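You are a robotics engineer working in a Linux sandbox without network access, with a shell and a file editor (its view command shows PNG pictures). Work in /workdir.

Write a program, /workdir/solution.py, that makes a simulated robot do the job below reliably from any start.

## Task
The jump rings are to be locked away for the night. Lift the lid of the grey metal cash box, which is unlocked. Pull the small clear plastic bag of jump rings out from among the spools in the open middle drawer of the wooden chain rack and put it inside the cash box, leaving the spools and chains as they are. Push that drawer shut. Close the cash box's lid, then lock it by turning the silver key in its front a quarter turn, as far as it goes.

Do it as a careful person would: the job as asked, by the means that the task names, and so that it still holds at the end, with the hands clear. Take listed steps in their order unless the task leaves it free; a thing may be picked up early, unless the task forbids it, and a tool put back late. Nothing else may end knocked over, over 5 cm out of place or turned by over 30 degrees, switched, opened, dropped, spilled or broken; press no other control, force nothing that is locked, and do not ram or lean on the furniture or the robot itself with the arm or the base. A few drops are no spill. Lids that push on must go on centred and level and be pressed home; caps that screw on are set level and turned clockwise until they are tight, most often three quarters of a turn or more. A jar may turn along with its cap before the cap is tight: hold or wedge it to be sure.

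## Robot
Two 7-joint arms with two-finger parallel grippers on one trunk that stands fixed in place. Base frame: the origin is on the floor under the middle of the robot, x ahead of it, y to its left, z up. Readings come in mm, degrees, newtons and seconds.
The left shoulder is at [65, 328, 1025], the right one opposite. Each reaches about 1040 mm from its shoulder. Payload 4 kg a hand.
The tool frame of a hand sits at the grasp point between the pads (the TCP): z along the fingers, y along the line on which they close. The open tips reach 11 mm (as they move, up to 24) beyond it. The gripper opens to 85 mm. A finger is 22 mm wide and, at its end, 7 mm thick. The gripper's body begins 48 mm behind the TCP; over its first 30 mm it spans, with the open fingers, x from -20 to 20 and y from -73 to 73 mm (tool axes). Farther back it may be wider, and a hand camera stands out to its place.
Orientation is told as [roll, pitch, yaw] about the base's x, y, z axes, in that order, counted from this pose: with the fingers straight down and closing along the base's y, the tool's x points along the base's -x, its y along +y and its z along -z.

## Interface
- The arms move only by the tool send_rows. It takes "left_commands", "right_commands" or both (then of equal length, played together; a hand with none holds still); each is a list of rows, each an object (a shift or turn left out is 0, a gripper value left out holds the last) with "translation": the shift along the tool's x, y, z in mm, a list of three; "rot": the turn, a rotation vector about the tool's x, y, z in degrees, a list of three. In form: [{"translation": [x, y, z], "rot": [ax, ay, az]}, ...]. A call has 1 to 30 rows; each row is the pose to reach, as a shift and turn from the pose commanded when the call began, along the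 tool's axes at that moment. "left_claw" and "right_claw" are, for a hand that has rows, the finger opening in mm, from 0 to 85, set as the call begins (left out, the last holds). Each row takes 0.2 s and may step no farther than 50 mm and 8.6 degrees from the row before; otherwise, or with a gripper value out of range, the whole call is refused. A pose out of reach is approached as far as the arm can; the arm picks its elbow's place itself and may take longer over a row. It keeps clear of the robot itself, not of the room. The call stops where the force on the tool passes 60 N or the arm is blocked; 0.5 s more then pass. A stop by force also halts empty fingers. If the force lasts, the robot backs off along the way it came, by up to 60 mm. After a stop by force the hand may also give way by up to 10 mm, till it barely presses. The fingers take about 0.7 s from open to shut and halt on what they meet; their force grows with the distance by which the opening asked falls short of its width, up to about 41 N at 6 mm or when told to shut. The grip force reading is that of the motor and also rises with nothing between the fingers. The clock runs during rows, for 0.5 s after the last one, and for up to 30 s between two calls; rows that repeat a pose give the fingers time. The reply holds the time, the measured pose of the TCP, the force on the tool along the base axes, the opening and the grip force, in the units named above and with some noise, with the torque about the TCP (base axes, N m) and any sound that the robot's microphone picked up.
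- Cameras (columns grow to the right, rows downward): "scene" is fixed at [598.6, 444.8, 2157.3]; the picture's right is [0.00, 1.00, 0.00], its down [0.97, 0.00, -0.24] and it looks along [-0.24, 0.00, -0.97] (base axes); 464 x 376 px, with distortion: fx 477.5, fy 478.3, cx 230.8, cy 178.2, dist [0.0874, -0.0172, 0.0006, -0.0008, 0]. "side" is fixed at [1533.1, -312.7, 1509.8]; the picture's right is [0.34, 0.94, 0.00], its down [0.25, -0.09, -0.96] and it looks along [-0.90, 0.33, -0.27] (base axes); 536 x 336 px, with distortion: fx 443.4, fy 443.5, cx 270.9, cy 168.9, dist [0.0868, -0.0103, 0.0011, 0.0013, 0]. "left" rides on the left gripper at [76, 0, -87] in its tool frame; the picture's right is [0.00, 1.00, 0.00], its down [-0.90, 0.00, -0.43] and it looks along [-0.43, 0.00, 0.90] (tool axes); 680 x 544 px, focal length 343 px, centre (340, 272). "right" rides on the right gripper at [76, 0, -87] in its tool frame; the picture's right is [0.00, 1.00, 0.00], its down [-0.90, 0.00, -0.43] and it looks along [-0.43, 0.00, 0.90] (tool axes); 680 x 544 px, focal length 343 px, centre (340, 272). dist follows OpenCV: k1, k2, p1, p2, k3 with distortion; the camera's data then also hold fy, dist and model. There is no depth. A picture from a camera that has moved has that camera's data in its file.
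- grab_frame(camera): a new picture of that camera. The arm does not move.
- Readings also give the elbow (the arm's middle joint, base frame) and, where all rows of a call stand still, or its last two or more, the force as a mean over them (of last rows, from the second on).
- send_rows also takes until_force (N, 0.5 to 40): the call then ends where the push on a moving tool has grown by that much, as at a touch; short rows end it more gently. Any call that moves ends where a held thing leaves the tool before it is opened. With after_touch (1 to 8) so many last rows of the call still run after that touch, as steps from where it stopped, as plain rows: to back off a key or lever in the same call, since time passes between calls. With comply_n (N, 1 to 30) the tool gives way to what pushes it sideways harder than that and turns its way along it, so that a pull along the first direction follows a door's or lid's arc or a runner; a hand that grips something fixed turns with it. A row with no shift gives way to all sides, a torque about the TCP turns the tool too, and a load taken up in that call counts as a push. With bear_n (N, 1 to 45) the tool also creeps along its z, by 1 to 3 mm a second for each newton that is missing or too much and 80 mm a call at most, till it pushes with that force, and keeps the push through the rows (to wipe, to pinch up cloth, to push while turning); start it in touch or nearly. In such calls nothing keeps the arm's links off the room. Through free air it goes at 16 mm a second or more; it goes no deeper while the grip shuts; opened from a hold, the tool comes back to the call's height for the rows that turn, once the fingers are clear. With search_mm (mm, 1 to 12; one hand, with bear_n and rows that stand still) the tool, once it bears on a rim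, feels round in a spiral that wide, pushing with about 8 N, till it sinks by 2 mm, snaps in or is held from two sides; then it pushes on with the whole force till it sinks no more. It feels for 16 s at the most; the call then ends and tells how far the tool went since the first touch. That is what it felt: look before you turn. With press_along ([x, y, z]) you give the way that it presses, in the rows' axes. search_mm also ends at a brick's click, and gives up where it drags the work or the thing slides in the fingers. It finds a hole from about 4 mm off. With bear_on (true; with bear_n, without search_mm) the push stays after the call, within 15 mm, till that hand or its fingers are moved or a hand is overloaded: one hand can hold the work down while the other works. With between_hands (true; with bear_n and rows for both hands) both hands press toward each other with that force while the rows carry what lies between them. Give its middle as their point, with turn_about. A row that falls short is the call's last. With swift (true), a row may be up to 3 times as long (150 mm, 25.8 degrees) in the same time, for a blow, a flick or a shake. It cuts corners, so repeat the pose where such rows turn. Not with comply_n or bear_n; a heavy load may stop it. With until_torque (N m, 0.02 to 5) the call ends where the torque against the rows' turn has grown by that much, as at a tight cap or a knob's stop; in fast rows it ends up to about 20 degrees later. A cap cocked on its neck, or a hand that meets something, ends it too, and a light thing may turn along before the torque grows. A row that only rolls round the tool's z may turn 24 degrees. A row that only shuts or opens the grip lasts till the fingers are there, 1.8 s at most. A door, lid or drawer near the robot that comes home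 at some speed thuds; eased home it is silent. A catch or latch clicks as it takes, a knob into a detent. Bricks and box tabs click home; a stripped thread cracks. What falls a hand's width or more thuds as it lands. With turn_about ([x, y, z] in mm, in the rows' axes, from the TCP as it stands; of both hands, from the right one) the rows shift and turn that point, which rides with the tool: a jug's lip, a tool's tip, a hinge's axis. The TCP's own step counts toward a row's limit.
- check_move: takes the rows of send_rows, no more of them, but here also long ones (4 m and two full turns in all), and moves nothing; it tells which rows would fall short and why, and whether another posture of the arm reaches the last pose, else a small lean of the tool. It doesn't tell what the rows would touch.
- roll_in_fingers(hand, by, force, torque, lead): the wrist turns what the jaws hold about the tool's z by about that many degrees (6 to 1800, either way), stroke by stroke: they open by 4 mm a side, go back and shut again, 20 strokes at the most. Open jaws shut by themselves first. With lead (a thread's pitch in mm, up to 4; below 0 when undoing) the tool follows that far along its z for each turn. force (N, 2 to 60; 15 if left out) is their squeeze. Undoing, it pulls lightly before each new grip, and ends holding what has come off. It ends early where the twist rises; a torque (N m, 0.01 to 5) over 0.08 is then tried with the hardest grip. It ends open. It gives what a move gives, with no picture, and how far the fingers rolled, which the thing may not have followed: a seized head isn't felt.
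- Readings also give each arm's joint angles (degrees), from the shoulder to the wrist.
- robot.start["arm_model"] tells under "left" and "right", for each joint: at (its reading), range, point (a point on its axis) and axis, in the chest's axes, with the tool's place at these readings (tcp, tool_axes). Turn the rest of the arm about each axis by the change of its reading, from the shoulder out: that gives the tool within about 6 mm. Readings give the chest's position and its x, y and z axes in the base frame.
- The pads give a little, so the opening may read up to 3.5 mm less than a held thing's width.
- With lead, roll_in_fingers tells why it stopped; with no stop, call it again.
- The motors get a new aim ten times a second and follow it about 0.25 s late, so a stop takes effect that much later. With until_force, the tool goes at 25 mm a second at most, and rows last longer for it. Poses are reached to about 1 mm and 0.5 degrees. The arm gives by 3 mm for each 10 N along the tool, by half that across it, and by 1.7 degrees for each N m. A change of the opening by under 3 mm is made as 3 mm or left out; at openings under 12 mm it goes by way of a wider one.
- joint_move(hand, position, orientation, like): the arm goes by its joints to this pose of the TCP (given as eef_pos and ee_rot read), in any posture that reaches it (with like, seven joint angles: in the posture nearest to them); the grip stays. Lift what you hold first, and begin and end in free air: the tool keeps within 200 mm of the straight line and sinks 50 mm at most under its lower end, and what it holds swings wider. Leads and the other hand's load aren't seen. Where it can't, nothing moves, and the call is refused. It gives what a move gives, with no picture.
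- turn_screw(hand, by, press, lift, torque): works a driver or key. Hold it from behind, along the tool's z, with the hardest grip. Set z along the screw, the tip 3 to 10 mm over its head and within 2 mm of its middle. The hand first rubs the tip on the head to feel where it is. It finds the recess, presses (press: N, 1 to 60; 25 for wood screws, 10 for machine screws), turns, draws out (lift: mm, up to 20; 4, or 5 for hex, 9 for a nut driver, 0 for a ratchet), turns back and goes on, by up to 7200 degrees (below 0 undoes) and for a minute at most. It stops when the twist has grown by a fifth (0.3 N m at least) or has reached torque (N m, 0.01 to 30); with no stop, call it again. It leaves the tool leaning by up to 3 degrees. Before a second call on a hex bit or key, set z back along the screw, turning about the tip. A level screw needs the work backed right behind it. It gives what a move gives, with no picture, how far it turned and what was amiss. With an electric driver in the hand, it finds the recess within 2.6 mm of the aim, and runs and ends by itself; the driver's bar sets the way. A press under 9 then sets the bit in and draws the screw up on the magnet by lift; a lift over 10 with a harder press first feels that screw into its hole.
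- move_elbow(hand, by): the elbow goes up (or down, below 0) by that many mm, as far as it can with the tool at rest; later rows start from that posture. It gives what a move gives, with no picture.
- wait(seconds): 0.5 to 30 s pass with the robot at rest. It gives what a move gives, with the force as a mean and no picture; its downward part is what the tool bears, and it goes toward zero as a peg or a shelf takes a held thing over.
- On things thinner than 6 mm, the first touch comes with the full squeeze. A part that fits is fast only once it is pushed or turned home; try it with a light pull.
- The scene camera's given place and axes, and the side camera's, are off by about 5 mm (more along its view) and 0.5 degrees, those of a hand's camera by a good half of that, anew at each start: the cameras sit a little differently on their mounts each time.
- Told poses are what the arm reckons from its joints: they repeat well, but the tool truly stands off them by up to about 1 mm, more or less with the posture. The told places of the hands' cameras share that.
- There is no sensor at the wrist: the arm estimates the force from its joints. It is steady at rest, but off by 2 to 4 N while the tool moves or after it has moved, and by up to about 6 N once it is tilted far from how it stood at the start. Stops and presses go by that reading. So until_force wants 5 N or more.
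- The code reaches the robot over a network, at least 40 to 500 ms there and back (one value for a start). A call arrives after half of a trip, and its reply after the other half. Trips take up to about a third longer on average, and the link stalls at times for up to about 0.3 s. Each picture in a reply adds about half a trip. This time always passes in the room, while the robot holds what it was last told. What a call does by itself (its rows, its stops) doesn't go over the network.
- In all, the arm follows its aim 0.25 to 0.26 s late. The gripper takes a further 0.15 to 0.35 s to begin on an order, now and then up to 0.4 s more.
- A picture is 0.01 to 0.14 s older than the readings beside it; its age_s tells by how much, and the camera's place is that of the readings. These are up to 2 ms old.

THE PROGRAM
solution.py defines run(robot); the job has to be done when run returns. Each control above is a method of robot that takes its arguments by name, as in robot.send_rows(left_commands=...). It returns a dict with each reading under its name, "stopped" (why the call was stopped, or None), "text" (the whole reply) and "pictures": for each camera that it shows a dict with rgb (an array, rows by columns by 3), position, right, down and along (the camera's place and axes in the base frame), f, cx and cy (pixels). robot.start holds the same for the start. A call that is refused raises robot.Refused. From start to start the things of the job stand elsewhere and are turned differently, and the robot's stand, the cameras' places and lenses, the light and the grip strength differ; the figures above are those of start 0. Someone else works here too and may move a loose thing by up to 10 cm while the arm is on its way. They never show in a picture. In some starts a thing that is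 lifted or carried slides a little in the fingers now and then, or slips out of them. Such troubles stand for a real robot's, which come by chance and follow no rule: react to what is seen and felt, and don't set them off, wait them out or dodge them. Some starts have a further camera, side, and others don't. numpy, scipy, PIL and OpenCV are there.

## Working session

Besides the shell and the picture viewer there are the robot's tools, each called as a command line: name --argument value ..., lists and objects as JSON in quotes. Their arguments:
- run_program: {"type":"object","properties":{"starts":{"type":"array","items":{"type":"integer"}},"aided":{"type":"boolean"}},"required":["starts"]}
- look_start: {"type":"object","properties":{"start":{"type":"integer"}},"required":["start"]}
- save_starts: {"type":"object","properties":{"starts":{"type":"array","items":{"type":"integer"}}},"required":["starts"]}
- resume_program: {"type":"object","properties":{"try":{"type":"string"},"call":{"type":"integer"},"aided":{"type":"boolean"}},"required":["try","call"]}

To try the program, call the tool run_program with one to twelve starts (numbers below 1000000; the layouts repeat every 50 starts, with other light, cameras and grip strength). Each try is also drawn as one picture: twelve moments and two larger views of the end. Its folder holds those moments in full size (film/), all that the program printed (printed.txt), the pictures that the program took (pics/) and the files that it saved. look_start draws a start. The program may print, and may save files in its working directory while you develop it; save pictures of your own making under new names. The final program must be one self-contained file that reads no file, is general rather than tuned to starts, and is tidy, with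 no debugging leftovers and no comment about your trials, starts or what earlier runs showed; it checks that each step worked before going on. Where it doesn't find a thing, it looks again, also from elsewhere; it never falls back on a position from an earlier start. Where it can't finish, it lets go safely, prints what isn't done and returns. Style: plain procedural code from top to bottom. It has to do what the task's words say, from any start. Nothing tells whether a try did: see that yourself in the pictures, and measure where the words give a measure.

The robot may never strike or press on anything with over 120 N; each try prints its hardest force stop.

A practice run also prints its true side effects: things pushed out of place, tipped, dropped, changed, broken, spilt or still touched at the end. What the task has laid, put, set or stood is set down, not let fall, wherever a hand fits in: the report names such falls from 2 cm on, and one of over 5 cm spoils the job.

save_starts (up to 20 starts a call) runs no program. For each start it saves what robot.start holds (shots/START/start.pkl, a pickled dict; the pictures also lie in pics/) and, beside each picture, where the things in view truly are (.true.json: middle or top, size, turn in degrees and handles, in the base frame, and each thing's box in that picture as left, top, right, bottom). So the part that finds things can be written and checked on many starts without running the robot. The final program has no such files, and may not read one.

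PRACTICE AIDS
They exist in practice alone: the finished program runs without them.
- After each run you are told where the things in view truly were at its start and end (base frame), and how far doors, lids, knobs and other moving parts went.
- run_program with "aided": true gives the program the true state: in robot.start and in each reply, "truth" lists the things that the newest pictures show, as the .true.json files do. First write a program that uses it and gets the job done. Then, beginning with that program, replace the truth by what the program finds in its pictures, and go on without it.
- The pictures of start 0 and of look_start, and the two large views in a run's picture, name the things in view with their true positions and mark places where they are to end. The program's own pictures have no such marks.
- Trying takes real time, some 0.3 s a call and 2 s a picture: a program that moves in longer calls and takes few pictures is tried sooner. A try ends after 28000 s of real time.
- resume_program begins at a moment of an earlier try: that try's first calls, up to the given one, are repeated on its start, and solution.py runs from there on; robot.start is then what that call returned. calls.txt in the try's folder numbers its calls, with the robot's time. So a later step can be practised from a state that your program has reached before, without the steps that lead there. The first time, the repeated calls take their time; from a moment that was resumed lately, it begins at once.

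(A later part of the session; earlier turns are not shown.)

```bash
cd /workdir && cat src/d_paths.py; cat runs/048_start729/calls.txt | head -40
```

```text
# ---------------------------------------------------------------- paths of the hand

def view_path(place, target, distance, heading, tilt, steeper=14):
    """A pose from which the hand's camera has a thing's point in the clear part of its picture."""
    R = aim(heading, tilt)
    camera = np.array(target) - distance * aim(heading, tilt - steeper)[:, 2]
    return placed(place, [(camera - R @ (76, 0, -87), R)])


def scan_path(middle, heading, tilt):
    """Three poses side by side that look steeply down into the drawer."""
    targets = [(35, middle, 200) + aside * turn('z', heading)[:, 1] for aside in (-45, 0, 45)]
    return [view_path(world['rack'], target, 230, heading, tilt, 22)[0] for target in targets]


def lid_pose(angle, slant, edge, depth, gap):
    """The lower pad against an edge of the lid, its tip a depth beyond; slant is the tool's tilt to the lid."""
    R = aim(0, slant - angle, 90)
    contact = HINGE + turn('y', angle) @ (np.array([edge[0], LIP_Y, edge[1]]) - HINGE)
    upward = turn('y', angle - slant)[:, 0]
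    return contact + upward * gap / 2 - R[:, 2] * (tip_length(gap) - depth), R


def lift_path(last_tilt):
    """Hover, stand before the lip, slip a finger under it, raise the lid past its balance and draw back."""
    path = [lid_pose(0, 50, (-50, 150), 8, 50), lid_pose(0, 50, (-28, 62), 8, 50),
            lid_pose(0, 50, (-20, 53.5), 8, 50), lid_pose(0, 50, (-8.5, 53.5), 8, 50)]
    path += [lid_pose(a, a + np.interp(a, (20, 90), (50, last_tilt)), (-8.5, 57), 8.5, 50) for a in range(0, 91, 3)]
    return placed(world['box'], path + [(path[-1][0] + (-110, 0, 15), path[-1][1])])


def pinch_path(tilt, ahead, depth, roll):
    """Hover, stand over the bag, lower the pads round its top edge, draw it out and lift it clear."""
    heading = world['bag'][3]
    R = aim(heading, tilt, roll)
    corner = world['bag'][:3] + turn('z', heading) @ (ahead, 0, -depth)
    tcp = corner + 11 * R[:, 0] - 24 * R[:, 2]
    drawn = aim(heading, tilt + 9 * (tilt > 45), roll)
    back = turn('z', heading)[:, 0] * (-25 if tilt < 45 else -70)
    return [(tcp + back + (0, 0, 90), drawn), (tcp + back / 5 + (0, 0, depth + 14), R), (tcp, R),
            (tcp + 24 * (R - drawn)[:, 2] + (0, 0, 56), drawn), (tcp + back + (0, 0, 125), drawn)]


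def nip_path(way, tilt):
    """Hover, stand over the fallen bag with a finger beside each long edge, and feel for the table."""
    R = aim(world['bag'][3] + way, tilt)
    tcp = world['bag'][:3] + 11 * np.sign(tilt) * R[:, 0] - tip_length(BAG_WIDTH + 12) * R[:, 2]
    return [(tcp + (0, 0, z), R) for z in (110, 10, -6)]


def lay_path(heading, lean, tilt, aside):
    """Hover, bring the leaning bag down on to the box's floor, and draw back."""
    R = turn('z', heading) @ turn('x', lean) @ aim(0, tilt)
    corners = world['held'] @ R.T
    knuckles = [R @ (x, 62 * np.sign(lean), -55) for x in (-25, 25)]
    span = np.vstack([corners, knuckles])[:, :2]
    tcp = np.array([*((85, aside) - (span.min(0) + span.max(0)) / 2), -corners[:, 2].min()])
    away = -14 * R[:, 2] + (0, 0, 8)
    return placed(world['box'], [(tcp - 70 * R[:, 2] + (0, 0, 90), R), (tcp + (0, 0, 15), R), (tcp, R),
                                 (tcp + away, R), (tcp - 50 * R[:, 2] + (0, 0, 110), R)])


def carry_path(hand, back, *option):
    """From over the drawer, along the rack's front and round its corner, on to the path that lays the bag down."""
    (p, R), path = tool_pose(hand), lay_path(*option)
    origin, axes = frame(world['rack'])
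    here, there = (p - origin) @ axes, (path[0][0] - origin) @ axes
    corner = origin + axes @ (here[0] - back, np.clip(there[1], min(here[1], -280), 280), here[2])
    spin = Rotation.from_matrix(R.T @ path[0][1]).as_rotvec()
    return [(p, R), (corner, R @ Rotation.from_rotvec(0.4 * spin).as_matrix())] + path


def push_path(side, heading, tilt):
    """Hover, stand before a cheek of the drawer, push it nearly and then fully home, and draw back."""
    R = aim(heading, tilt, 90)
    shut = DRAWER_TRAVEL - world['rack'][4]
    stops = ((shut - 75, 70), (shut - 20, 0), (DRAWER_TRAVEL - 22, 0), (DRAWER_TRAVEL + 8, 0), (0, 70))
    return placed(world['rack'], [(np.array([x - 50, side * 180, 195 + z]) - 24 * R[:, 2], R) for x, z in stops])


def lower_paths(slant):
    """The stages of closing the lid: it is pinched at its front wall, then handed over to the lower finger."""
    def along(angles, slants, edge, depths, gap, n):
        steps = np.linspace(*zip(angles, slants, depths), n)
        return [lid_pose(a, s, edge, d, gap) for a, s, d in steps]

    stages = [[lid_pose(LID_OPEN, slant, (-25, 55), -90, 16)],
              [lid_pose(LID_OPEN, slant, RIM_PINCH, -28, 16)],
              [lid_pose(LID_OPEN, slant, RIM_PINCH, 12, 16)],
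              along((LID_OPEN, 65), (slant, 147), RIM_PINCH, (12, 12), 16, 15),
              along((62, 62), (142, 134), RIM_EDGE, (14, 7), 24, 4),
              along((60, 55), (128, 100), RIM_EDGE, (10, 9), 32, 7),
              along((51, 27), (97, 80), RIM_EDGE, (9, 8), 44, 7)
              + along((24, 14), (74, 64), LIP_EDGE, (7.5, 7.5), 44, 7),
              along((12, 4), (62, 54), LIP_EDGE, (7, 7), 44, 6)
              + along((3, -1.5), (53, 48.5), LIP_EDGE, (7, 7), 44, 16),
              [lid_pose(0, 50, (-28, 54), 7, 44), lid_pose(0, 50, (-50, 150), 7, 44)]]
    return [placed(world['box'], stage) for stage in stages]


def key_path(first, last, depth, tilt):
    """Hover, stand off the key, take its head between the pads, swing it through, and draw back."""
    path = []
    for angle, back in [(first / 2, 135), (first, 40)] + [(a, 0) for a in np.linspace(first, last, 15)] \
            + [(last, 30), (last / 2, 135)]:
        R = turn('x', angle) @ aim(0, tilt)
        path.append((KEY_HEAD - R[:, 2] * (24 - depth + back), R))
    return placed(world['box'], path)


VIEWS = [(abs(heading) / 6 + abs(tilt - 45) / 3, (heading, tilt))
         for heading in (0, -25, 25, -50, 50) for tilt in (30, 45, 60)]
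SCANS = [(abs(heading) / 6 + (tilt - 32), (heading, tilt))
         for heading in (0, -25, 25) for tilt in (32, 42, 52, 62)]
LIFTS = [(0, (50,)), (4, (62,)), (10, (72,))]
PINCHES = [(0, (30, -10, 15, 0)), (8, (40, -5, 13, 0)), (40, (50, 10, 10, 0)), (80, (58, 18, 8, 8))]
NIPS = [(abs(tilt - 35), (way, tilt)) for way in (0, 180) for tilt in (35, 20, 48, 8, -20, -35)]
LAYS = [(extra + abs(aside) / 10 + 55 - lean, (heading * side, lean * side, tilt, aside))
        for extra, heading, tilt in ((0, 0, 5), (2, 30, 30), (3, 0, 30), (3, 30, 5), (3, -30, 5), (5, 55, 30),
                                     (10, 0, 42), (20, -20, 40), (20, 10, 52))
        for side in (-1, 1) for aside in (0, -35, 35) for lean in (55, 42)]
PUSHES = [(abs(heading) / 2 + (70 - tilt) / 4 + 4 * (side > 0), (side, heading, tilt))
          for side in (-1, 1) for heading in (0, -20, 20) for tilt in (70, 50, 30)]
LOWERS = [(0, (155,)), (3, (163,)), (8, (170,)), (8, (148,))]
TURNS = [(0, (30,)), (6, (20,)), (6, (42,)), (15, (10,))]
1 1.6 s send_rows
2 9.7 s joint_move
3 11.4 s send_rows
4 19.5 s joint_move
5 19.9 s grab_frame
6 21.2 s grab_frame
7 22.4 s grab_frame
8 23.0 s grab_frame
9 23.7 s grab_frame
10 24.4 s grab_frame
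11 57.6 s joint_move
12 58.0 s grab_frame
13 62.4 s joint_move
14 62.8 s grab_frame
15 71.4 s joint_move
16 75.5 s joint_move
17 79.6 s joint_move
18 81.3 s send_rows
19 81.7 s grab_frame
20 87.3 s send_rows
21 87.7 s grab_frame
22 90.7 s send_rows
23 97.6 s send_rows
24 99.7 s send_rows
25 104.4 s joint_move
26 108.4 s joint_move
27 108.8 s grab_frame
28 116.1 s joint_move
29 119.5 s joint_move
30 120.6 s send_rows
31 121.0 s grab_frame
32 122.7 s send_rows
33 123.1 s grab_frame
34 124.7 s send_rows
35 125.2 s grab_frame
36 128.9 s joint_move
37 131.2 s joint_move
38 131.7 s grab_frame
39 134.0 s send_rows
40 137.5 s send_rows
```

View /workdir/runs/048_start729/film.png

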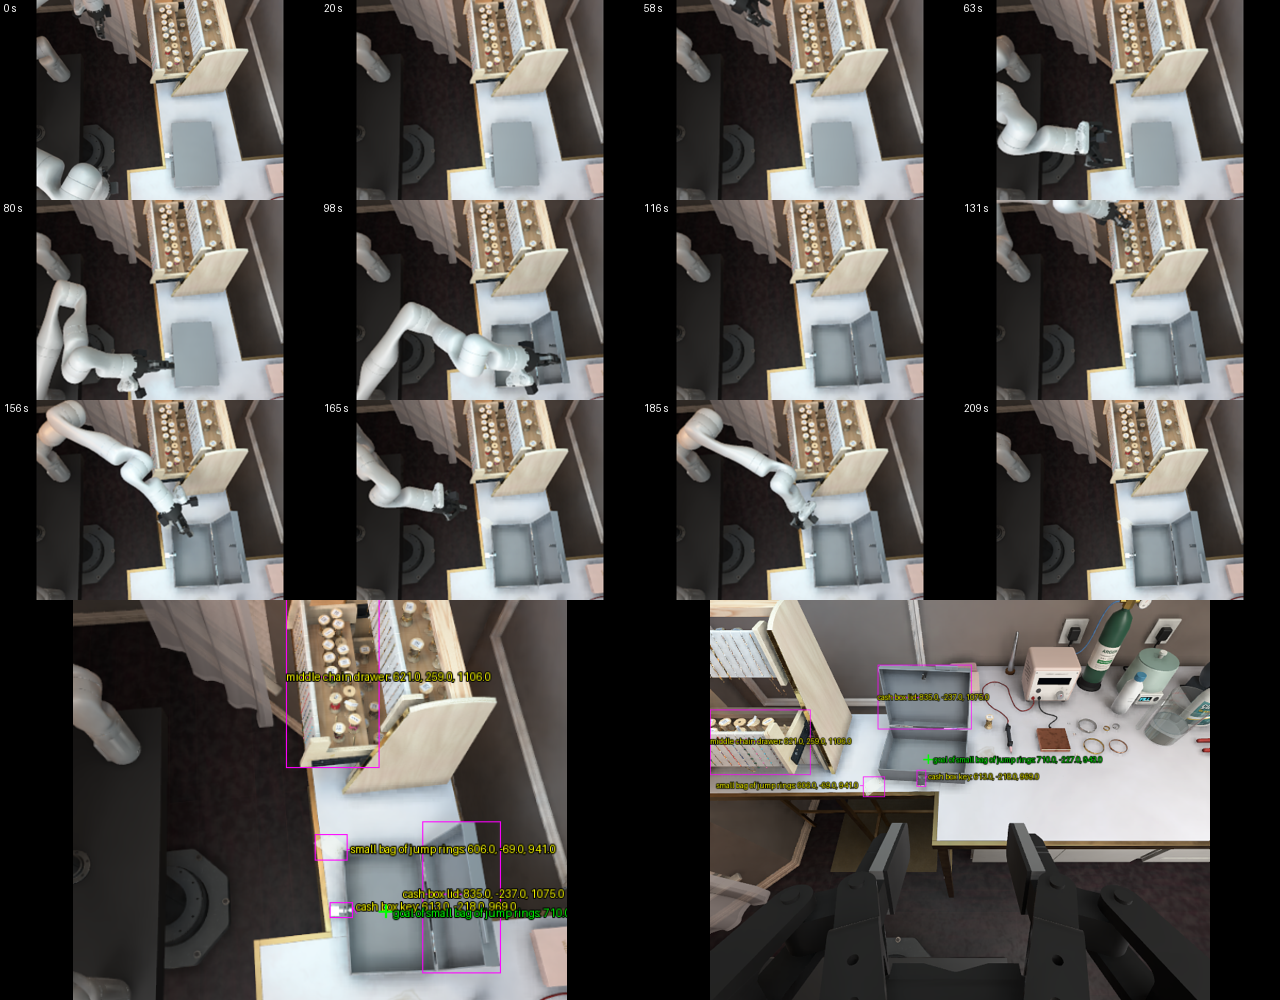

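```bash
cd /workdir && python3 -c "
from PIL import Image
ims=[Image.open(f'runs/048_start729/pics/{n}_left.png') for n in ('050','053','062','065')]
W=Image.new('RGB',(1360,1088))
for i,m in enumerate(ims): W.paste(m,((i%2)*680,(i//2)*544))
W.save('v.png')
"; sed -n 40,70p runs/048_start729/calls.txt; cat src/x_log.py; cat src/z_drop.py
```

```text
40 137.5 s send_rows
41 137.9 s grab_frame
42 140.7 s send_rows
43 142.1 s send_rows
44 145.0 s send_rows
45 146.7 s send_rows
46 155.7 s send_rows
47 158.7 s joint_move
48 159.1 s grab_frame
49 165.4 s joint_move
50 165.8 s grab_frame
51 170.9 s joint_move
52 174.3 s joint_move
53 179.2 s send_rows
54 182.6 s send_rows
55 185.3 s send_rows
56 188.2 s send_rows
57 189.9 s send_rows
58 192.2 s send_rows
59 198.3 s send_rows
60 200.0 s send_rows
61 202.3 s send_rows
62 205.8 s joint_move
63 208.3 s joint_move


# ---- development overlay: logging
import pickle, time, sys, traceback
np.set_printoptions(precision=1, suppress=True, linewidth=220)
_print = print
def note(*a):
    with open('log.txt', 'a') as f: _print(*a, file=f)
TRUE = {}
def true_places(r):
    if 'truth' not in r: return
    T = {t['name']: t for t in r['truth']}
    if 'cash box lid' in T:
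        l = T['cash box lid']; yaw = np.degrees(np.arctan2(-l['axis'][0], l['axis'][1]))
        box = np.array([*(np.array(l['pivot']) - turn('z', yaw) @ HINGE)[:2], TABLE, yaw, l['now'], TRUE.get('box', [90] * 6)[5]])
        if 'cash box key' in T:
            k = np.array(T['cash box key']['pivot']); d = l['pivot'] - k; box[3] = (yaw + np.degrees(np.arctan2(d[1], d[0]))) / 2; box[:2] = k[:2]; box[5] = T['cash box key']['now']
        TRUE['box'] = box
    if 'middle chain drawer' in T:
        dr = T['middle chain drawer']; a = np.degrees(np.arctan2(-dr['axis'][1], -dr['axis'][0]))
        TRUE['rack'] = np.array([*(dr['centre'] + np.array(dr['axis']) * (125 - dr['now']))[:2], TABLE, a, dr['now']])
    if 'small bag of jump rings' in T:
        g = T['small bag of jump rings']; TRUE['bag'] = np.array([*g['centre'][:2], g['foot_top_z'][1], g.get('yaw', 0)]); TRUE['g'] = (g['centre'], g.get('yaw'), g.get('tilt'), g.get('foot_top_z'))
def versus(name, place):
    if name not in TRUE: return ''
    e = place - TRUE[name]; e[:3] = e[:3] @ turn('z', TRUE[name][3]); return 'err %s' % e
class Logged:
    def __init__(s, robot): s.r = robot; s.start = robot.start; s.Refused = robot.Refused; s.n = 0; true_places(robot.start)
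    def __getattr__(s, name):
        def call(**kw):
            h = kw.get('hand') or ('left' if 'left_commands' in kw else 'right')
            try: r = getattr(s.r, name)(**kw)
            except s.Refused as e:
                note('REFUSED', name, e); raise
            s.n += 1; true_places(r)
            if name in ('send_rows', 'joint_move'):
                ex = [l[:200] for l in r['text'].split('\n') if not l.startswith(('left_', 'right_', 'clock', 'chest')) and 'joints allow' not in l]
                note('%3d %s %s t%.0f' % (s.n, name[0], h[0], r['clock']), np.array(r[h + '_eef_pos']), 'F', np.array(r[h + '_contact_force']), 'w', r[h + '_width'], 'q', np.round(r[h + '_joint angles']).astype(int), ex or '')
            return r
        return call
def caller():
    return '/'.join(f.name for f in traceback.extract_stack()[:-2] if f.name in globals() and f.name not in ('run', 'look', 'overviews', 'grab'))
_run, _plan, _grab, _fit, _fit_bag, _pale_area = run, plan, grab, fit, fit_bag, pale_area
def run(robot): _run(Logged(robot)); note('END cpu %.0f' % time.process_time(), TRUE)
def plan(path_of, options, hands=HANDS, moving=None, onward=False):
    out = _plan(path_of, options, hands, moving, onward); note('PLAN', caller(), out[0], out[1], out[2].round()); return out
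COUNT = [0]
def grab(cam):
    reply = _grab(cam); COUNT[0] += 1; name = '%02d_%s_%s' % (COUNT[0], cam, caller().replace('_', '').replace('/', '-')); p = dict(reply['pictures'][cam])
    cv2.imwrite(name + '.png', p.pop('rgb')[:, :, ::-1])
    pickle.dump((p, {k: v for k, v in reply.items() if k != 'pictures'}, {'true': TRUE, **{k: v for k, v in world.items() if k in ('box', 'rack', 'bag', 'held', 'mount')}}), open(name + '.pkl', 'wb'))
    note('   LOOK', name, TRUE.get('g', ''))
    return reply
def fit(views, parts_of, *a):
    place, q = _fit(views, parts_of, *a); name = parts_of.__name__[:-6]; note('   FIT', caller(), name, place, 'q %.2f' % q, versus(name, place)); return place, q
def fit_bag(*a):
    place, q = _fit_bag(*a); note('   FIT', caller(), 'bag', place, 'q %.2f' % q, versus('bag', place)); return place, q
def pale_area(view):
    a = _pale_area(view); note('   FIT pale', a); return a

_lay_bag, _fit_flat = lay_bag, fit_fallen_bag
def fit_fallen_bag(view):
    place, q = _fit_flat(view); o, A = frame(world['rack']); g = TRUE['g']
    note('   FIT flat', (place[:3] - o) @ A, round(place[3] - world['rack'][3]), 'q %.2f' % q, 'err', (place[:3] - g[0]) @ turn('z', place[3]), round((place[3] - g[1] + 180) % 180 - 90, 1)); return place, q
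DROPPED = []
def lay_bag(hand, lays):
    if DROPPED: return _lay_bag(hand, lays)
    DROPPED.append(1); rng = np.random.default_rng(int(world['reading']['clock'] * 1000))
    o, A = frame(world['rack']); b = world['box']; wall = ((b[:3] + turn('z', b[3]) @ (40, 125, 0) - o) @ A)[1]
    spot = o + A @ (rng.uniform(20, 50), min(-255, (wall - 209) / 2 + rng.uniform(-15, 15)), 0)
    def path(heading, lean, tilt):
        R = turn('z', world['rack'][3] + heading) @ turn('x', lean) @ aim(0, tilt); c = world['held'] @ R.T
        t = spot - np.r_[c.mean(0)[:2], c[:, 2].min() - 6]; return [(t + (0, 0, 200) - 50 * A[:, 0], R), (t + (0, 0, 60), R), (t, R)]
    _, op = stand_by(path, [(rng.uniform(0, 25), (h, l, t)) for h in (-30, 0, 30, 60) for l in (0, 20, -20) for t in (15, 35)], (hand,))
    P = path(*op); move(hand, P[1:], step=25); del world['held']
    grip(hand, 14); world['robot'].wait(seconds=1); move(hand, P[1::-1])
def shut_drawer(): raise GiveUp('test ends')
def let_go(): pass
```

View /workdir/v.png

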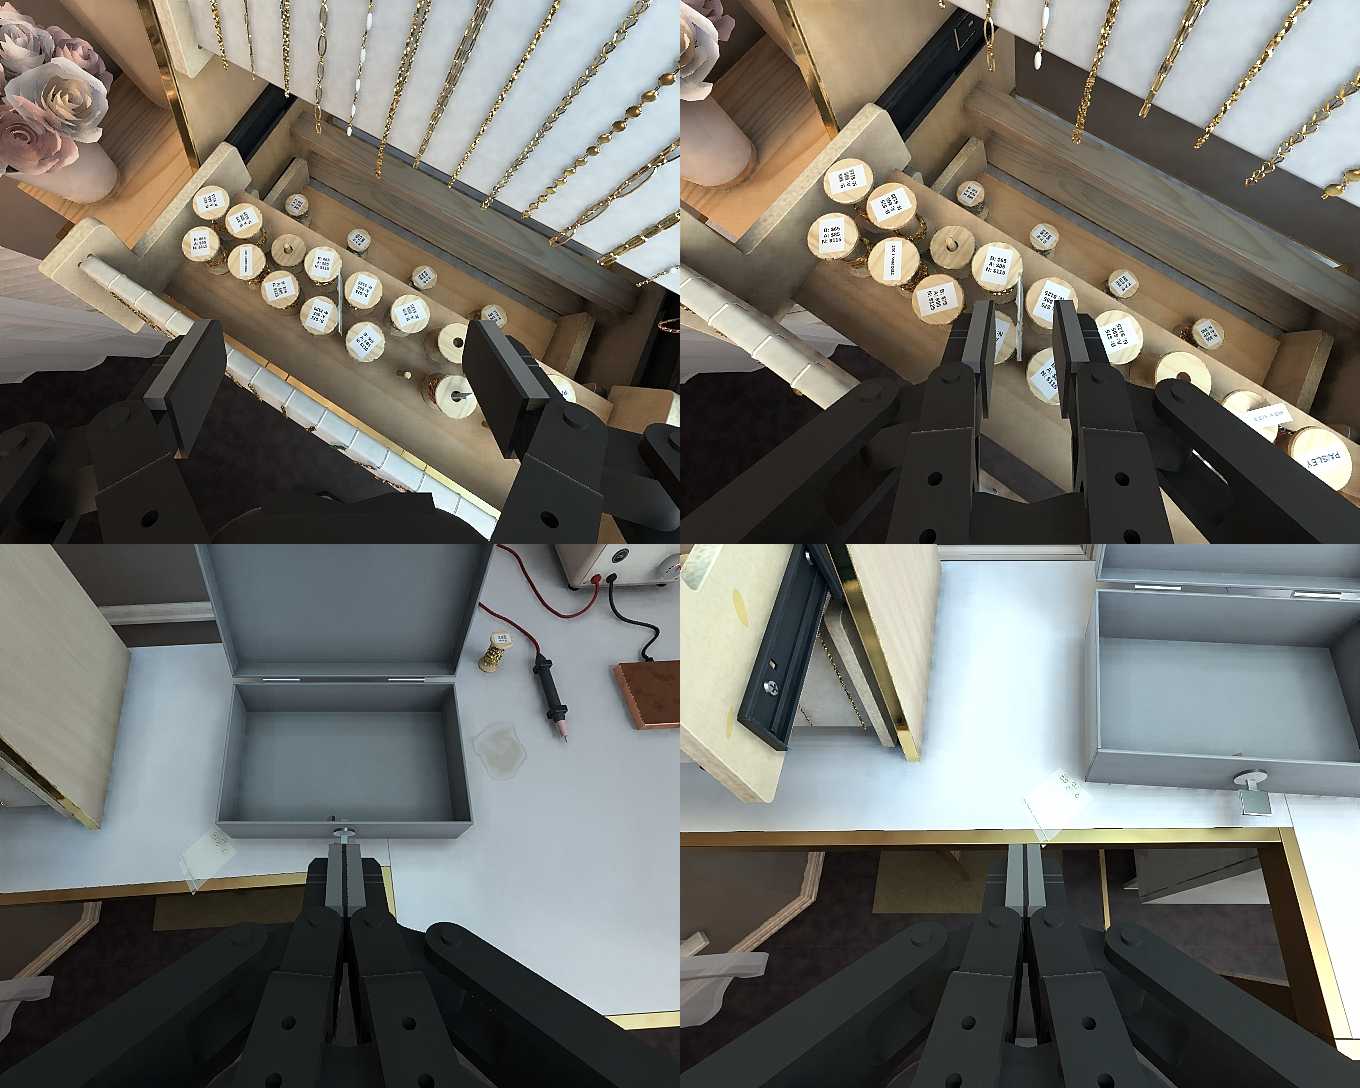

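```bash
cd /workdir && cat src/c_vision.py
```

```text
# ---------------------------------------------------------------- matching outlines in pictures

def as_view(reading, camera, masked=True):
    """A picture without distortion, its camera, and its edges as doubled-angle fields at several blurs."""
    picture = reading['pictures'][camera]
    lens = np.array([[picture['f'], 0, picture['cx']], [0, picture.get('fy', picture['f']), picture['cy']], [0, 0, 1]])
    rgb = np.ascontiguousarray(picture['rgb'])
    eye, axes = np.array(picture['position'], float), np.array([picture[k] for k in ('right', 'down', 'along')])
    clear = np.ones(rgb.shape[:2], np.uint8)
    if 'dist' in picture:
        rgb, clear = (cv2.undistort(image, lens, np.array(picture['dist'])) for image in (rgb, clear))
    if camera in HANDS and masked:
        p, R = tool_pose(camera, reading)
        eye += R @ world['mount'][camera]
        v, u = np.indices(clear.shape)
        rays = np.dstack([u, v, clear]) @ np.linalg.inv(lens).T @ axes @ R
        start = (eye - p) @ R
        hits = start + rays * ((12 - start[0]) / np.minimum(rays[..., :1], -1e-3))
        gap = reading[camera + '_width']
        aside, back = np.abs(hits[..., 1]) - gap / 2, tip_length(gap) + 1 - hits[..., 2]
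        clear[(back > 0) & (aside > -gap / 7 - 1) & (aside < 12 + 2.5 * np.maximum(0, back - 22)) | (back > 58)] = 0
    clear = cv2.erode(clear, np.ones((7, 7)), borderValue=0)
    tone = cv2.GaussianBlur(np.sqrt(rgb * np.float32(255)), (0, 0), 1.0)
    dx, dy = cv2.Sobel(tone, -1, 1, 0), cv2.Sobel(tone, -1, 0, 1)
    thin = cv2.Canny(dx.astype(np.int16), dy.astype(np.int16), 6, 12, L2gradient=True) > 0
    doubled = np.dstack([(dy * dy - dx * dx).mean(2), -2 * (dx * dy).mean(2)])
    size = np.linalg.norm(doubled, axis=2) + 1e-3
    field = doubled * (thin * clear / (size + 16 * np.sqrt(size)))[..., None]
    fields = [(UNIT * np.dstack([cv2.GaussianBlur(field, (0, 0), blur) * blur * 2.5, clear])).astype(np.int16)
              for blur in BLURS]
    busy = cv2.GaussianBlur(np.sqrt(size), (0, 0), 2) / tone.mean(2).clip(30)
    warmth = np.log((tone[..., 0] + 5) / (tone[..., 2] + 5))
    grey = np.clip(1.5 - busy / 0.12, 0, 1) * np.clip(1.5 - warmth / 0.06, 0, 1) * clear
    return dict(rgb=rgb, eye=eye, rays=lens @ axes, f=picture['f'], fields=fields, grey=grey, clear=clear)


def grab(camera):
    """The present readings, with a new picture."""
    return {**world['reading'], 'pictures': world['robot'].grab_frame(camera=camera)['pictures']}


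def pixels(view, points):
    """Where points lie in a picture, and how far in front of its camera."""
    seen = (points - view['eye']) @ view['rays'].T
    return seen[..., :2] / np.maximum(seen[..., 2:], 1), seen[..., 2:]


def read(image, spots):
    """An image's values at a stack of rows of pixels; nought outside it."""
    return cv2.remap(image, spots.astype(np.float32), None, cv2.INTER_LINEAR)


def lines(segments, spacing):
    """Points along edges (from, to, the normals of the two faces that meet there), with direction and normals."""
    rows = []
    for a, b, *normals in np.array(segments, float):
        n = max(1, round(np.linalg.norm(b - a) / spacing))
        rows += [(a + (b - a) * (i + 0.5) / n, (b - a) / np.linalg.norm(b - a), *normals) for i in range(n)]
    return np.array(rows, np.float32)


def cuboid(low, high, faces):
    """The edges round the named faces of a cuboid; capitals stand for the high sides."""
    out = []
    for (i, j), m, n in itertools.product(((1, 2), (0, 2), (0, 1)), (0, 1), (0, 1)):
        normals = [np.eye(3)[k] * (2 * side - 1) for k, side in ((i, m), (j, n)) if ('xyz', 'XYZ')[side][k] in faces]
        if normals:
            a, b = np.array(low, float), np.array(high, float)
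            a[i] = b[i] = (low, high)[m][i]
            a[j] = b[j] = (low, high)[n][j]
            out.append((a, b, normals[0], normals[-1]))
    return out


def match(view, parts, blur):
    """For stacked poses of parts (outline, origins, axes): how much of the outline meets edges, how much is in view."""
    met = shown = 0
    for outline, origins, axes in parts:
        rays = (view['rays'] @ axes).transpose(0, 2, 1).astype(np.float32)
        offsets = outline[:, 0] - ((view['eye'] - origins)[:, None] @ axes).astype(np.float32)
        seen, along = offsets @ rays, outline[:, 1] @ rays
        depth = np.maximum(seen[..., 2:], 1)
        spots = seen[..., :2] / depth
        du, dv = np.moveaxis(along[..., :2] - spots * along[..., 2:], 2, 0)
        level = np.abs(np.log(BLURS * np.median(depth[::50]) / blur / view['f'])).argmin()
        cos, sin, clear = np.moveaxis(read(view['fields'][level], spots) / UNIT, 2, 0)
        facing = np.minimum(*(np.einsum('hnk,nk->hn', offsets, outline[:, k]) for k in (2, 3))) < 0
        agreement = (cos * (du * du - dv * dv) + 2 * sin * du * dv) / (du * du + dv * dv + 1e-6)
        met += (np.clip(agreement, -0.3, 0.8) * facing).sum(1)
        shown += (clear * facing).sum(1)
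    return met, shown


def search(score, guess, spread, units, blur, count=2000):
    """The values within a spread that score best, from coarse to fine; units are the changes that move things 1 mm."""
    random = np.random.default_rng(0)
    tries = guess + spread * random.uniform(-1, 1, (count, len(guess)))
    tries[0] = guess
    while True:
        marks = np.concatenate([score(batch, blur) for batch in np.array_split(tries, len(tries) // 1500 + 1)])
        best = tries[np.argsort(-marks)[:max(25, len(tries) // 40)]]
        if blur < 0.2:
            return best[:5].mean(0)
        blur *= 0.7
        tries = np.repeat(best, 16, 0)
        tries = np.vstack([best, tries + 0.8 * blur * np.array(units) * random.standard_normal(tries.shape)])
        tries = np.clip(tries, guess - spread, guess + spread)


def calibrate(hand, readings):
    """How far a hand's camera truly sits from its told place, by the grey backs of the open pads."""
    views = [(as_view(reading, hand, masked=False), tool_pose(hand, reading)) for reading in readings]
    backs = lines([edge for y in (-49.5, 44.5) for edge in cuboid((0, y, -25.7), (11, y + 5, 8.4), 'X')], 1.5)

    def score(shifts, blur):
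        return sum(match(view, [(backs, p - shifts @ R.T, np.tile(R, (len(shifts), 1, 1)))], blur)[0]
                   for view, (p, R) in views)
    return search(score, np.zeros(3), np.array([9, 9, 12]), (1, 1, 1), 0.8, 12000)


# ---------------------------------------------------------------- the cash box

def turns(axis, degrees):
    return Rotation.from_rotvec(np.outer(degrees, np.eye(3)['xyz'.index(axis)]), degrees=True).as_matrix()


def box_parts(values, spacing):
    """The outlines of body, lid and key for a stack of (x, y, z, yaw, lid angle, key angle)."""
    shut = np.median(values[:, 4]) < 10
    body = cuboid((1, -124.5, 0.5), (169.5, 124.5, 53.5), 'xXyY' if shut else 'xyYZ')
    lid = cuboid((-168, -124.5, 1.5), (0, 124.5, 28), 'xXyYZ' if shut else 'xyYzZ')
    lid += cuboid((-177.5, -88, 3), (-168, -32, 8), 'xz')
    if not shut:
        body += cuboid((4, -121.5, 0), (166.5, 121.5, 53.5), 'Z')
        body += cuboid((166.5, -121.5, 3.5), (169, 121.5, 53.5), 'x')
        lid += cuboid((-165, -121.5, 1.5), (-3, 121.5, 25), 'z')
    key = cuboid((-9.5, -10.3, -1.5), (9.5, 10.3, 1.5), 'zZ')
    origins, axes = values[:, :3], turns('z', values[:, 3])
    return [(lines(body, spacing), origins, axes),
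            (lines(lid, spacing), origins + axes @ HINGE, axes @ turns('y', values[:, 4])),
            (lines(key, spacing / 2), origins + axes @ KEY_HEAD, axes @ turns('x', 90 - values[:, 5]))]


def fit(views, parts_of, guess, spread, blur, count=2000, weigh=None):
    """The place of a thing that suits some views best, and the share of its outline in view that meets edges."""
    def score(values, blur):
        parts = parts_of(values, np.clip(3 * blur, 6, 40))
        return sum(match(view, parts, blur)[0] * (weigh(view, values) if weigh else 1) for view in views)
    values = search(score, np.array(guess, float), np.array(spread), (1, 1, 1, 0.45, 0.4, 3)[:len(guess)], blur, count)
    met, shown = np.sum([match(view, parts_of(values[None], 4), 1.0) for view in views], 0)[:, 0]
    return values, met / max(shown, 100)


def greyness(view, values, points):
    """How plain and grey a picture is at points of a thing, for a stack of places."""
    spots, _ = pixels(view, values[:, None, :3] + np.array(points) @ turns('z', values[:, 3]).transpose(0, 2, 1))
    return read(view['grey'], spots).mean(1)


def grey_lid(view, values):
    return greyness(view, values, [(x, y, 82) for x in (30, 85, 140) for y in (-90, -30, 30, 90)])


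# ---------------------------------------------------------------- the chain rack

def board(profile, near, far):
    """The edges of two side boards, whose profile (x, z) runs clockwise, between two distances from the middle."""
    out = []
    for (x, z), (u, w) in zip(profile, profile[1:]):
        for y, outward in ((near, -1), (far, 1), (-near, 1), (-far, -1)):
            out.append(((x, y, z), (u, y, w), (z - w, 0, u - x), (0, outward, 0)))
    return out


def rails(places):
    """Edges that run across the rack at (x, z)."""
    return [((x, -170, z), (x, 170, z), (-1, 0, 0), (0, 0, 1)) for x, z in places]


def rack_parts(values, spacing):
    """The outlines of the rack and its middle drawer for a stack of (x, y, z, yaw, how far the drawer is out)."""
    rack = board([(25, 0), (116, 350), (208, 380), (286, 352), (286, 0)], 200, 209)
    rack += board([(95, 260), (120, 366)], 175, 187) + rails([(111, 268), (136, 357)])
    drawer = board([(-64, 140), (-39, 242), (-5, 242)], 175, 187) + board([(0, 189), (95, 189)], 175, 187)
    drawer += rails([(-49.5, 144), (-28.5, 230.5), (-19, 229.5)])
    origins, axes = values[:, :3], turns('z', values[:, 3])
    return [(lines(rack, 2 * spacing), origins, axes),
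            (lines(drawer, 1.5 * spacing), origins + axes[..., 0] * (DRAWER_TRAVEL - values[:, 4:]), axes)]


# ---------------------------------------------------------------- the bag

def slivers(view, distance):
    """What is under 7 mm wide and bluer than the wood round it, at several blurs."""
    tone = cv2.GaussianBlur(view['rgb'].astype(np.float32), (0, 0), 0.6)
    cool = np.log((tone[..., 2] + 12) / (tone[..., 0] + 12))
    size = 2 * round(3.5 * view['f'] / distance) + 1
    thin = cv2.morphologyEx(cool, cv2.MORPH_TOPHAT, cv2.getStructuringElement(cv2.MORPH_ELLIPSE, (size, size)))
    thin = np.clip((thin - 0.04) / 0.14, 0, 1) * view['clear']
    return [cv2.GaussianBlur(thin, (0, 0), blur) for blur in BLURS]


def fit_bag(views, place, spread, count):
    """The middle of the upright bag's top edge and its yaw, near a place, and how clearly it shows (0 to 1)."""
    origin, axes = frame(place)
    distance = np.linalg.norm(views[0]['eye'] - origin)
    images = [slivers(view, distance) for view in views]
    points = np.array([(x, 0, -z) for z in (1, 9, 17) for x in np.linspace(-19.5, 19.5, 12)]
                      + [(x, 0, -1) for x in np.linspace(22.5, 37, 6)])

    def score(values, blur):
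        spots = origin + (values[:, None, :3] + points @ turns('z', values[:, 3]).transpose(0, 2, 1)) @ axes.T
        level = np.abs(np.log(BLURS * distance / blur / views[0]['f'])).argmin()
        seen = np.array([read(image[level], pixels(view, spots)[0]) for view, image in zip(views, images)])
        thirds, beyond = seen[..., :36].reshape(len(views), -1, 3, 3, 4).mean(4), seen[..., 36:].mean(2)
        marks = 0.25 * thirds[:, :, 0].mean(2) + 0.45 * thirds.mean((2, 3)) + 0.3 * thirds.mean(2).min(2) - beyond / 2
        return np.sort(marks, 0)[-2:].mean(0)
    values = search(score, np.zeros(4), np.array(spread), (1, 1, 1, 2.5), 2.5, count)
    return np.r_[origin + axes @ values[:3], place[3] + values[3]], score(values[None], 0.5)[0]


def from_above(view, place, low, high):
    """A level rectangle of a thing at 1 mm a pixel: its points in the base frame, their colours, and which show."""
    origin, axes = frame(place)
    points = origin + np.mgrid[low[0]:high[0], low[1]:high[1], low[2]:low[2] + 1][..., 0].transpose(1, 2, 0) @ axes.T
    spots, _ = pixels(view, points)
    return points, read(view['rgb'], spots), read(view['clear'], spots) > 0


def fit_fallen_bag(view):
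    """The middle and yaw of the bag lying between rack and box, and how clearly its faint rim shows (0 to 1)."""
    points, rgb, clear = from_above(view, world['rack'], (-50, -500, 0), (260, -200))
    light = cv2.GaussianBlur(np.log(rgb[..., 0].astype(np.float32) + 10), (0, 0), 1.0)
    table = cv2.erode(np.uint8(clear & (light > np.percentile(light, 80) - 0.3)), np.ones((9, 9)))[..., None]
    slope = np.dstack(np.gradient(light)) * table
    slope = np.clip((slope - cv2.GaussianBlur(slope, (0, 0), 5)) * table / 0.01, -1, 1)
    fields = [cv2.GaussianBlur(slope, (0, 0), blur) * blur for blur in BLURS]
    rim = np.linspace([(-30, -21), (-30, 21), (-32, -19)], [(16, -21), (16, 21), (-32, 19)], 14).reshape(-1, 2)
    inward = np.tile([(0, 1), (0, -1), (1, 0)], (14, 1))

    def score(values, blur):
        turned = turns('z', -values[:, 2])[:, :2, :2]
        seen = read(fields[np.abs(np.log(BLURS / blur)).argmin()], (values[:, None, :2] + rim @ turned)[..., ::-1])
        sides = np.minimum((seen * (inward @ turned)).sum(2), 1).reshape(-1, 14, 3).mean(1)
        return (sides.mean(1) + np.median(sides, 1) + sides.min(1)) / 3
    values = search(score, np.array([155.0, 150, 0]), np.array([145, 135, 180]), (1, 1, 2), 3, 200000)
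    place = np.r_[points[round(values[0]), round(values[1])], world['rack'][3] + values[2]]
    return place, score(values[None], 1)[0]


def pale_area(view):
    """The area (square mm) of the largest pale patch on that part of the box's floor that its walls leave in view."""
    origin, axes = frame(world['box'])
    points, rgb, clear = from_above(view, world['box'], (6, -119, 4), (165, 119))
    rim = (points + (view['eye'] - points) * 50 / (view['eye'][2] - points[..., 2:]) - origin) @ axes
    clear &= (rim[..., 0] > 9) & (np.abs(rim[..., 1]) < 117)
    light = cv2.GaussianBlur(np.log(rgb[..., 0].astype(np.float32) + 10), (0, 0), 1.5)
    pale = cv2.morphologyEx(light * clear, cv2.MORPH_TOPHAT, np.ones((55, 55))) > 0.18
    pale = cv2.morphologyEx(pale.astype(np.uint8), cv2.MORPH_OPEN, np.ones((13, 13)))
    return cv2.connectedComponentsWithStats(pale)[2][1:, cv2.CC_STAT_AREA].max(initial=0)
```

```bash
cd /workdir && cat build.sh && cat src/z_test.py | head -60; cat ev.py | head -60; cat fl.sh; ./build.sh src/x_log.py; ls runs | tail -5
```

```text
#!/bin/bash
cd /workdir; python build.py "$@"

def run(robot):
    robot = Logged(robot)
    world.update(robot=robot, reading=robot.start, model=MODEL, mount={'left': np.array([4.696637074844636, 1.5662499068865905, 0.5050108311139717])})
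    hand = 'left'; world['box'] = np.array([582, 92, 940, 12, 58, 45.])
    refine_box(hand, 8); _print(world['box'], TRUE['box'])
    def show(tag):
        r = robot.grab_frame(camera=hand); b = TRUE['box']; p, R = tool_pose(hand); o, A = frame(b)
        rim = [((o + A @ (HINGE + turn('y', b[4]) @ (np.array([e[0], LIP_Y, e[1]]) - HINGE))) - p) @ R - (0, 0, tip_length(44)) for e in ((4, 55), (-9, 57), (1, 82))]
        _print(tag, b[:5], 'w', opening(hand), 'F', np.array(world['reading']['left_contact_force']), *[e[1:] for e in rim]); cv2.imwrite('s%s.png' % tag, r['pictures'][hand]['rgb'][:, :, ::-1])
    show('a'); st = lower_paths(155)[5]
    for k in range(0, 21, 2):
        move(hand, st[k:k + 2], step=10); show(k)
import subprocess,sys
out=subprocess.run(['python','stats.py']+sys.argv[1:],capture_output=True,text=True).stdout.split('\n')
for l in out:
    if l[:3].isdigit():
        if not l.endswith('[]'): print(l[:330])
    elif l: print(l[:58].strip().replace('refine_','r_').replace('approach_','a_').replace('inspect_','i_'),l[58:].split('mean')[0].replace('start',''),('max'+l.split('max')[1]) if 'max' in l else '')
for d in runs/$1_*; do echo == $d; sed -n '/PLAN stow_bag\/lay_bag/,$p' $d/log.txt | sed 's/ q \[[^]]*\]//; s/stow_bag\///; s/take_fallen_bag/tfb/;s/the commanded pose.*//;s/stopped in row//; s/the force on the tool changed by as much as was asked/touch/; s/\[[-0-9. ]*\]$//' | grep "FIT flat\|PLAN tfb/stand\|PLAN lay\|FIT pale\|\['\|REFUS\|PLAN take_bag" | cut -c1-150; done
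048_start731
048_start732
048_start733
048_start734
048_start735
```

run_program --starts '[729]' --aided true

```text
start 729: the program ran to its end; ended at 302 s after 98 calls; force stops 0; side effects: none; picture: runs/049_start729/film.png
truly, at the start (base frame, mm): cash box lid middle [702.0, -228.0, 1016.0], turned to -0.0 degrees (shut 0.0, open 105.0); small bag of jump rings middle [660.0, 300.0, 1111.0], turned 31.0 degrees; middle chain drawer middle [621.0, 259.0, 1106.0], slid to 125.0 (shut 0.0, open 125.0); cash box key middle [613.0, -217.0, 969.0], turned to 90.0 degrees (shut 0.0, open 90.0); green bead chain middle [579.0, 155.0, 1123.0]; gold cable chain spool middle [646.0, 341.0, 1102.0], turned -90.0 degrees; gold rolo chain spool middle [645.0, 307.0, 1102.0], turned -90.0 degrees; gold ring chain spool middle [650.0, 373.0, 1102.0], turned -90.0 degrees; green enamel chain spool middle [646.0, 271.0, 1102.0], turned -90.0 degrees; gold bar chain spool middle [644.0, 410.0, 1102.0], turned -90.0 degrees; red enamel chain spool middle [646.0, 202.0, 1109.0], turned -90.0 degrees; gold wheat chain spool middle [678.0, 325.0, 1102.0], turned -90.0 degrees; short empty spool middle [677.0, 357.0, 1093.0], turned -90.0 degrees; fine gold chain spool middle [675.0, 391.0, 1104.0], turned -90.0 degrees; gold figaro chain spool middle [676.0, 290.0, 1102.0], turned -90.0 degrees; gold curb chain spool middle [674.0, 421.0, 1104.0], turned -90.0 degrees
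truly, at the end (base frame, mm): cash box lid middle [699.0, -225.0, 1016.0], turned to -0.0 degrees (shut 0.0, open 105.0); small bag of jump rings middle [680.0, -193.0, 943.0], turned 65.0 degrees; cash box top [707.0, -225.0, 943.0], turned -95.0 degrees; middle chain drawer middle [746.0, 259.0, 1106.0], slid to 0.0 (shut 0.0, open 125.0); cash box key middle [610.0, -215.0, 974.0], turned to -0.0 degrees (shut 0.0, open 90.0)
truly, parts that move: cash box lid turns from 0 (shut) to 105 (open) degrees: -0 at the start, -0 to 105 on the way, -0 at the end; middle chain drawer slides from 0 (shut) to 125 (open) mm: 125 at the start, -0 to 125 on the way, 0 at the end; cash box key turns from 0 (shut) to 90 (open) degrees: 90 at the start, -0 to 90 on the way, -0 at the end; welder power key slides from 0 (shut) to 2 (open) mm: -0 at the start, -0 to -0 on the way, -0 at the end; top chain drawer slides from 0 (shut) to 125 (open) mm: 0 at the start, 0 to 0 on the way, 0 at the end
```

```bash
cd /workdir && sed -n '/PLAN stow_bag/,/PLAN shut_drawer/p' runs/049_start729/log.txt | cut -c1-260; grep -l "left the tool" runs/*/log.txt | wc -l; ls runs | wc -l
```

```text
PLAN stow_bag/take_bag/approach_bag/stand_by left (0, 32) [ 17.  12.  -0.  64.  10.  74. -18.]
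 28 j r t115 [ 229.1 -328.9 1464.1] F [-1.2  4.2  1. ] w 50.3 q [ 50 -31 -13  65  43 109 -35] 
 29 j l t119 [ 594.   211.6 1253. ] F [ 0.8  1.7 -1.3] w 85.0 q [ 17  11  -1  64  10  74 -18] 
 30 s l t120 [ 594.4  212.  1253.6] F [ 1.2  1.9 -0.7] w 85.0 q [ 17  12  -1  63  10  75 -18] 
   LOOK 12_left_stowbag-takebag-approachbag ([660.0, 300.0, 1111.0], 31.0, 3, [1080.0, 1143.0])
 32 s l t122 [ 593.9  257.5 1253.1] F [-0.1  2.2 -0.4] w 85.0 q [ 11  10   0  66   5  72 -10] 
   LOOK 13_left_stowbag-takebag-approachbag ([660.0, 300.0, 1111.0], 31.0, 3, [1080.0, 1143.0])
 34 s l t124 [ 594.5  301.1 1252.8] F [ 1.7  1.4 -1.4] w 85.0 q [ 6  9  2 68  2 72 -4] 
   LOOK 14_left_stowbag-takebag-approachbag ([660.0, 300.0, 1111.0], 31.0, 3, [1080.0, 1143.0])
   FIT stow_bag/take_bag/approach_bag bag [ 657.7  296.5 1143.7   32.5] q 0.61 err [-3.7 -1.8  0.7  1.5]
PLAN stow_bag/take_bag/approach_bag/stand_by left (40, -5, 13, 0) [ 20.  17.  -3.  63.  33.  77. -56.]
 36 j l t128 [ 630.8  273.9 1270.1] F [ 1.5  1.6 -1.4] w 85.0 q [ 14  13   0  62  17  71 -30] 
 37 j l t130 [ 626.2  276.3 1246.1] F [ 1.3  0.3 -1.6] w 85.0 q [ 21  17  -1  63  33  76 -55] 
   LOOK 15_left_stowbag-takebag-approachbag-refinebag ([660.0, 300.0, 1111.0], 31.0, 3, [1080.0, 1143.0])
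   FIT stow_bag/take_bag/approach_bag/refine_bag bag [ 657.3  295.9 1143.7   32.3] q 0.92 err [-4.4 -2.2  0.7  1.3]
 39 s l t133 [ 626.1  276.4 1246.2] F [ 1.4  0.3 -1.5] w 22.2 q [ 21  17  -1  63  33  76 -55] 
 40 s l t137 [ 643.2  287.1 1182.9] F [ 0.8  0.3 -1.5] w 22.2 q [ 20  18   0  73  33  66 -60] 
   LOOK 16_left_stowbag-takebag-refinebag ([660.0, 300.0, 1111.0], 31.0, 3, [1080.0, 1143.0])
   FIT stow_bag/take_bag/refine_bag bag [ 659.3  297.4 1143.7   31.7] q 0.96 err [-1.9 -1.9  0.7  0.7]
 42 s l t140 [ 649.2  291.3 1156.5] F [ 2.2  1.8 -1.5] w 22.2 q [ 19  18   0  77  34  61 -61] 
 43 s l t142 [ 649.4  291.2 1156.4] F [ 2.9  1.3 -1.2] w 0.8 q [ 19  18   1  78  35  61 -62] 
 44 s l t144 [ 649.   290.7 1212.5] F [ 1.4  0.6 -2.7] w 0.8 q [ 19  18   0  67  32  70 -55] 
 45 s l t146 [ 627.7  278.1 1280.3] F [ 2.   1.3 -2.4] w 0.8 q [ 21  18   0  55  31  82 -50] 
PLAN stow_bag/lay_bag left (0, 0, -42, 30, 0) [ 21.  18.  -0.  55.  31.  82. -50.]
 46 s l t155 [ 674.5 -178.5 1153.4] F [-0.6  2.2 -1.7] w 0.0 q [ 26  40 -24  51  11  44 -53] ['heard: thud', 'stopped in row 22 (left hand): the held thing left the tool; the commanded pose is now the measured one']
PLAN stow_bag/inspect_box/stand_by left (0, 45) [ 66.  42.   4.  35.  36.  80. -59.]
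 47 j l t158 [ 529.2 -213.9 1191.7] F [ 1.5  1.  -2.3] w 0.0 q [ 66  42   4  35  35  80 -58] 
   LOOK 17_left_stowbag-inspectbox ([682.0, -197.0, 943.0], 66.0, 90, [943.0, 944.0])
   FIT stow_bag/inspect_box box [ 621.1 -224.   937.8   -3.7   -0.7   83. ] q 0.39 err [  -0.8   -2.    -2.2   -0.1 -105.7   -7. ]
   FIT stow_bag/inspect_box box [ 621.3 -223.2  937.2   -3.7  106.4   47.1] q 0.61 err [ -0.6  -1.3  -2.8  -0.1   1.4 -42.9]
   FIT pale 2244
PLAN shut_drawer/stand_by left (-1, 0, 70) [ 49.  -1. -15. 114.  80.  59. -16.]
22
165
```

```bash
cd /workdir && for f in runs/*/log.txt; do awk -v f=$f '/^PLAN/{p=$2} /left the tool/{print f, p, $1, $4, $5,$6,$7,$8}' $f; done | cut -c1-150; ls runs | cut -d_ -f1 | uniq -c | tr '\n' ' '
```

```text
runs/009_start112/log.txt <lambda> 36 t108 [ 666.4 -205.5 1163.8]
runs/011_start162/log.txt close_lid/inspect_box/stand_by 69 t208 [ 698.6 -179.6 1176.2]
runs/012_start154/log.txt close_lid/approach_box/stand_by 75 t193 [ 546.4 -160.3 1059.3]
runs/012_start164/log.txt stow_bag/lay_bag 47 t141 [ 664.7 -282.3 994.1]
runs/015_start207/log.txt stow_bag/lay_bag 48 t130 [ 546. 11. 1082.7]
runs/022_start232/log.txt close_lid/approach_box/stand_by 76 t306 [ 562.5 -219.3 1059.4]
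runs/022_start232/log.txt close_lid/approach_box/stand_by 78 t310 [ 559.6 -217.8 1059.
runs/022_start234/log.txt stow_bag/take_bag/approach_bag/stand_by 41 t137 [ 600.3 244.1 1178.7]
runs/023_start232/log.txt  6 t280 [ 771.1 -261.7 1163.6]
runs/023_start232/log.txt  22 t310 [ 766. -261.6 1164.9]
runs/024_start240/log.txt stow_bag/lay_bag 43 t132 [ 587.3 52.1 1253.6]
runs/025_start240/log.txt  2 t131 [ 600. 79.3 1220.
runs/031_start242/log.txt stow_bag/take_bag/approach_bag/stand_by 41 t116 [ 649.4 295.5 1209.4]
runs/033_start237/log.txt stand_by 20 t185 [579.8 63.5 963.7] F
runs/033_start237/log.txt stand_by 33 t203 [573.3 61.2 964.3] F
runs/034_start237/log.txt stand_by 7 t168 [577.3 63.1 964. ]
runs/034_start237/log.txt stand_by 28 t202 [571.6 58.9 963.5] F
runs/034_start237/log.txt stand_by 39 t219 [580.9 60.9 963.7] F
runs/034_start237/log.txt stand_by 110 t332 [592.4 68.4 963.8] F
runs/034_start237/log.txt stand_by 131 t365 [587. 63.3 965.9] F
runs/035_start255/log.txt stow_bag/take_bag/approach_bag/stand_by 41 t121 [ 649.6 293.6 1180.9]
runs/035_start289/log.txt stow_bag/lay_bag/stand_by 46 t150 [ 639.4 -164.5 1246.5]
runs/036_start237/log.txt stow_bag/take_fallen_bag/stand_by 59 t173 [623.3 50.6 965. ]
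runs/036_start242/log.txt stow_bag/take_fallen_bag/stand_by 60 t163 [655.4 -87.3 966.1] F
runs/036_start243/log.txt stow_bag/take_fallen_bag/stand_by 71 t210 [666.9 45.3 964.1] F
runs/036_start249/log.txt stow_bag/take_bag/approach_bag/stand_by 42 t119 [ 600.2 345.2 1184.
runs/036_start249/log.txt stow_bag/take_fallen_bag/stand_by 78 t190 [623.3 51.5 963.6] F
runs/036_start255/log.txt stow_bag/take_bag/approach_bag/stand_by 41 t118 [ 650.3 293.1 1177.1]
runs/036_start255/log.txt stow_bag/lay_bag/lay_bag 81 t201 [ 707.2 -254.4 1056.3]
runs/038_start237/log.txt stand_by 21 t275 [703.8 72.5 962.6] F
runs/038_start237/log.txt stand_by 23 t280 [704.8 72.4 962.7] F
runs/049_start729/log.txt stow_bag/lay_bag 46 t155 [ 674.5 -178.5 1153.4]
      1 004       1 005       1 006       1 007       6 008      12 009       1 010       3 011       8 012       1 013       6 014      12 015       1 016      12 017      12 022       1 023       8 024       1 025       1 026       1 027       1 028       1 029       1 030       3 031       1 032       1 033       1 034       6 035       6 036       1 037       1 038       8 039       8 040       1 041       1 042       9 043       1 044       1 045       6 046       8 047       8 048       1 049 
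```

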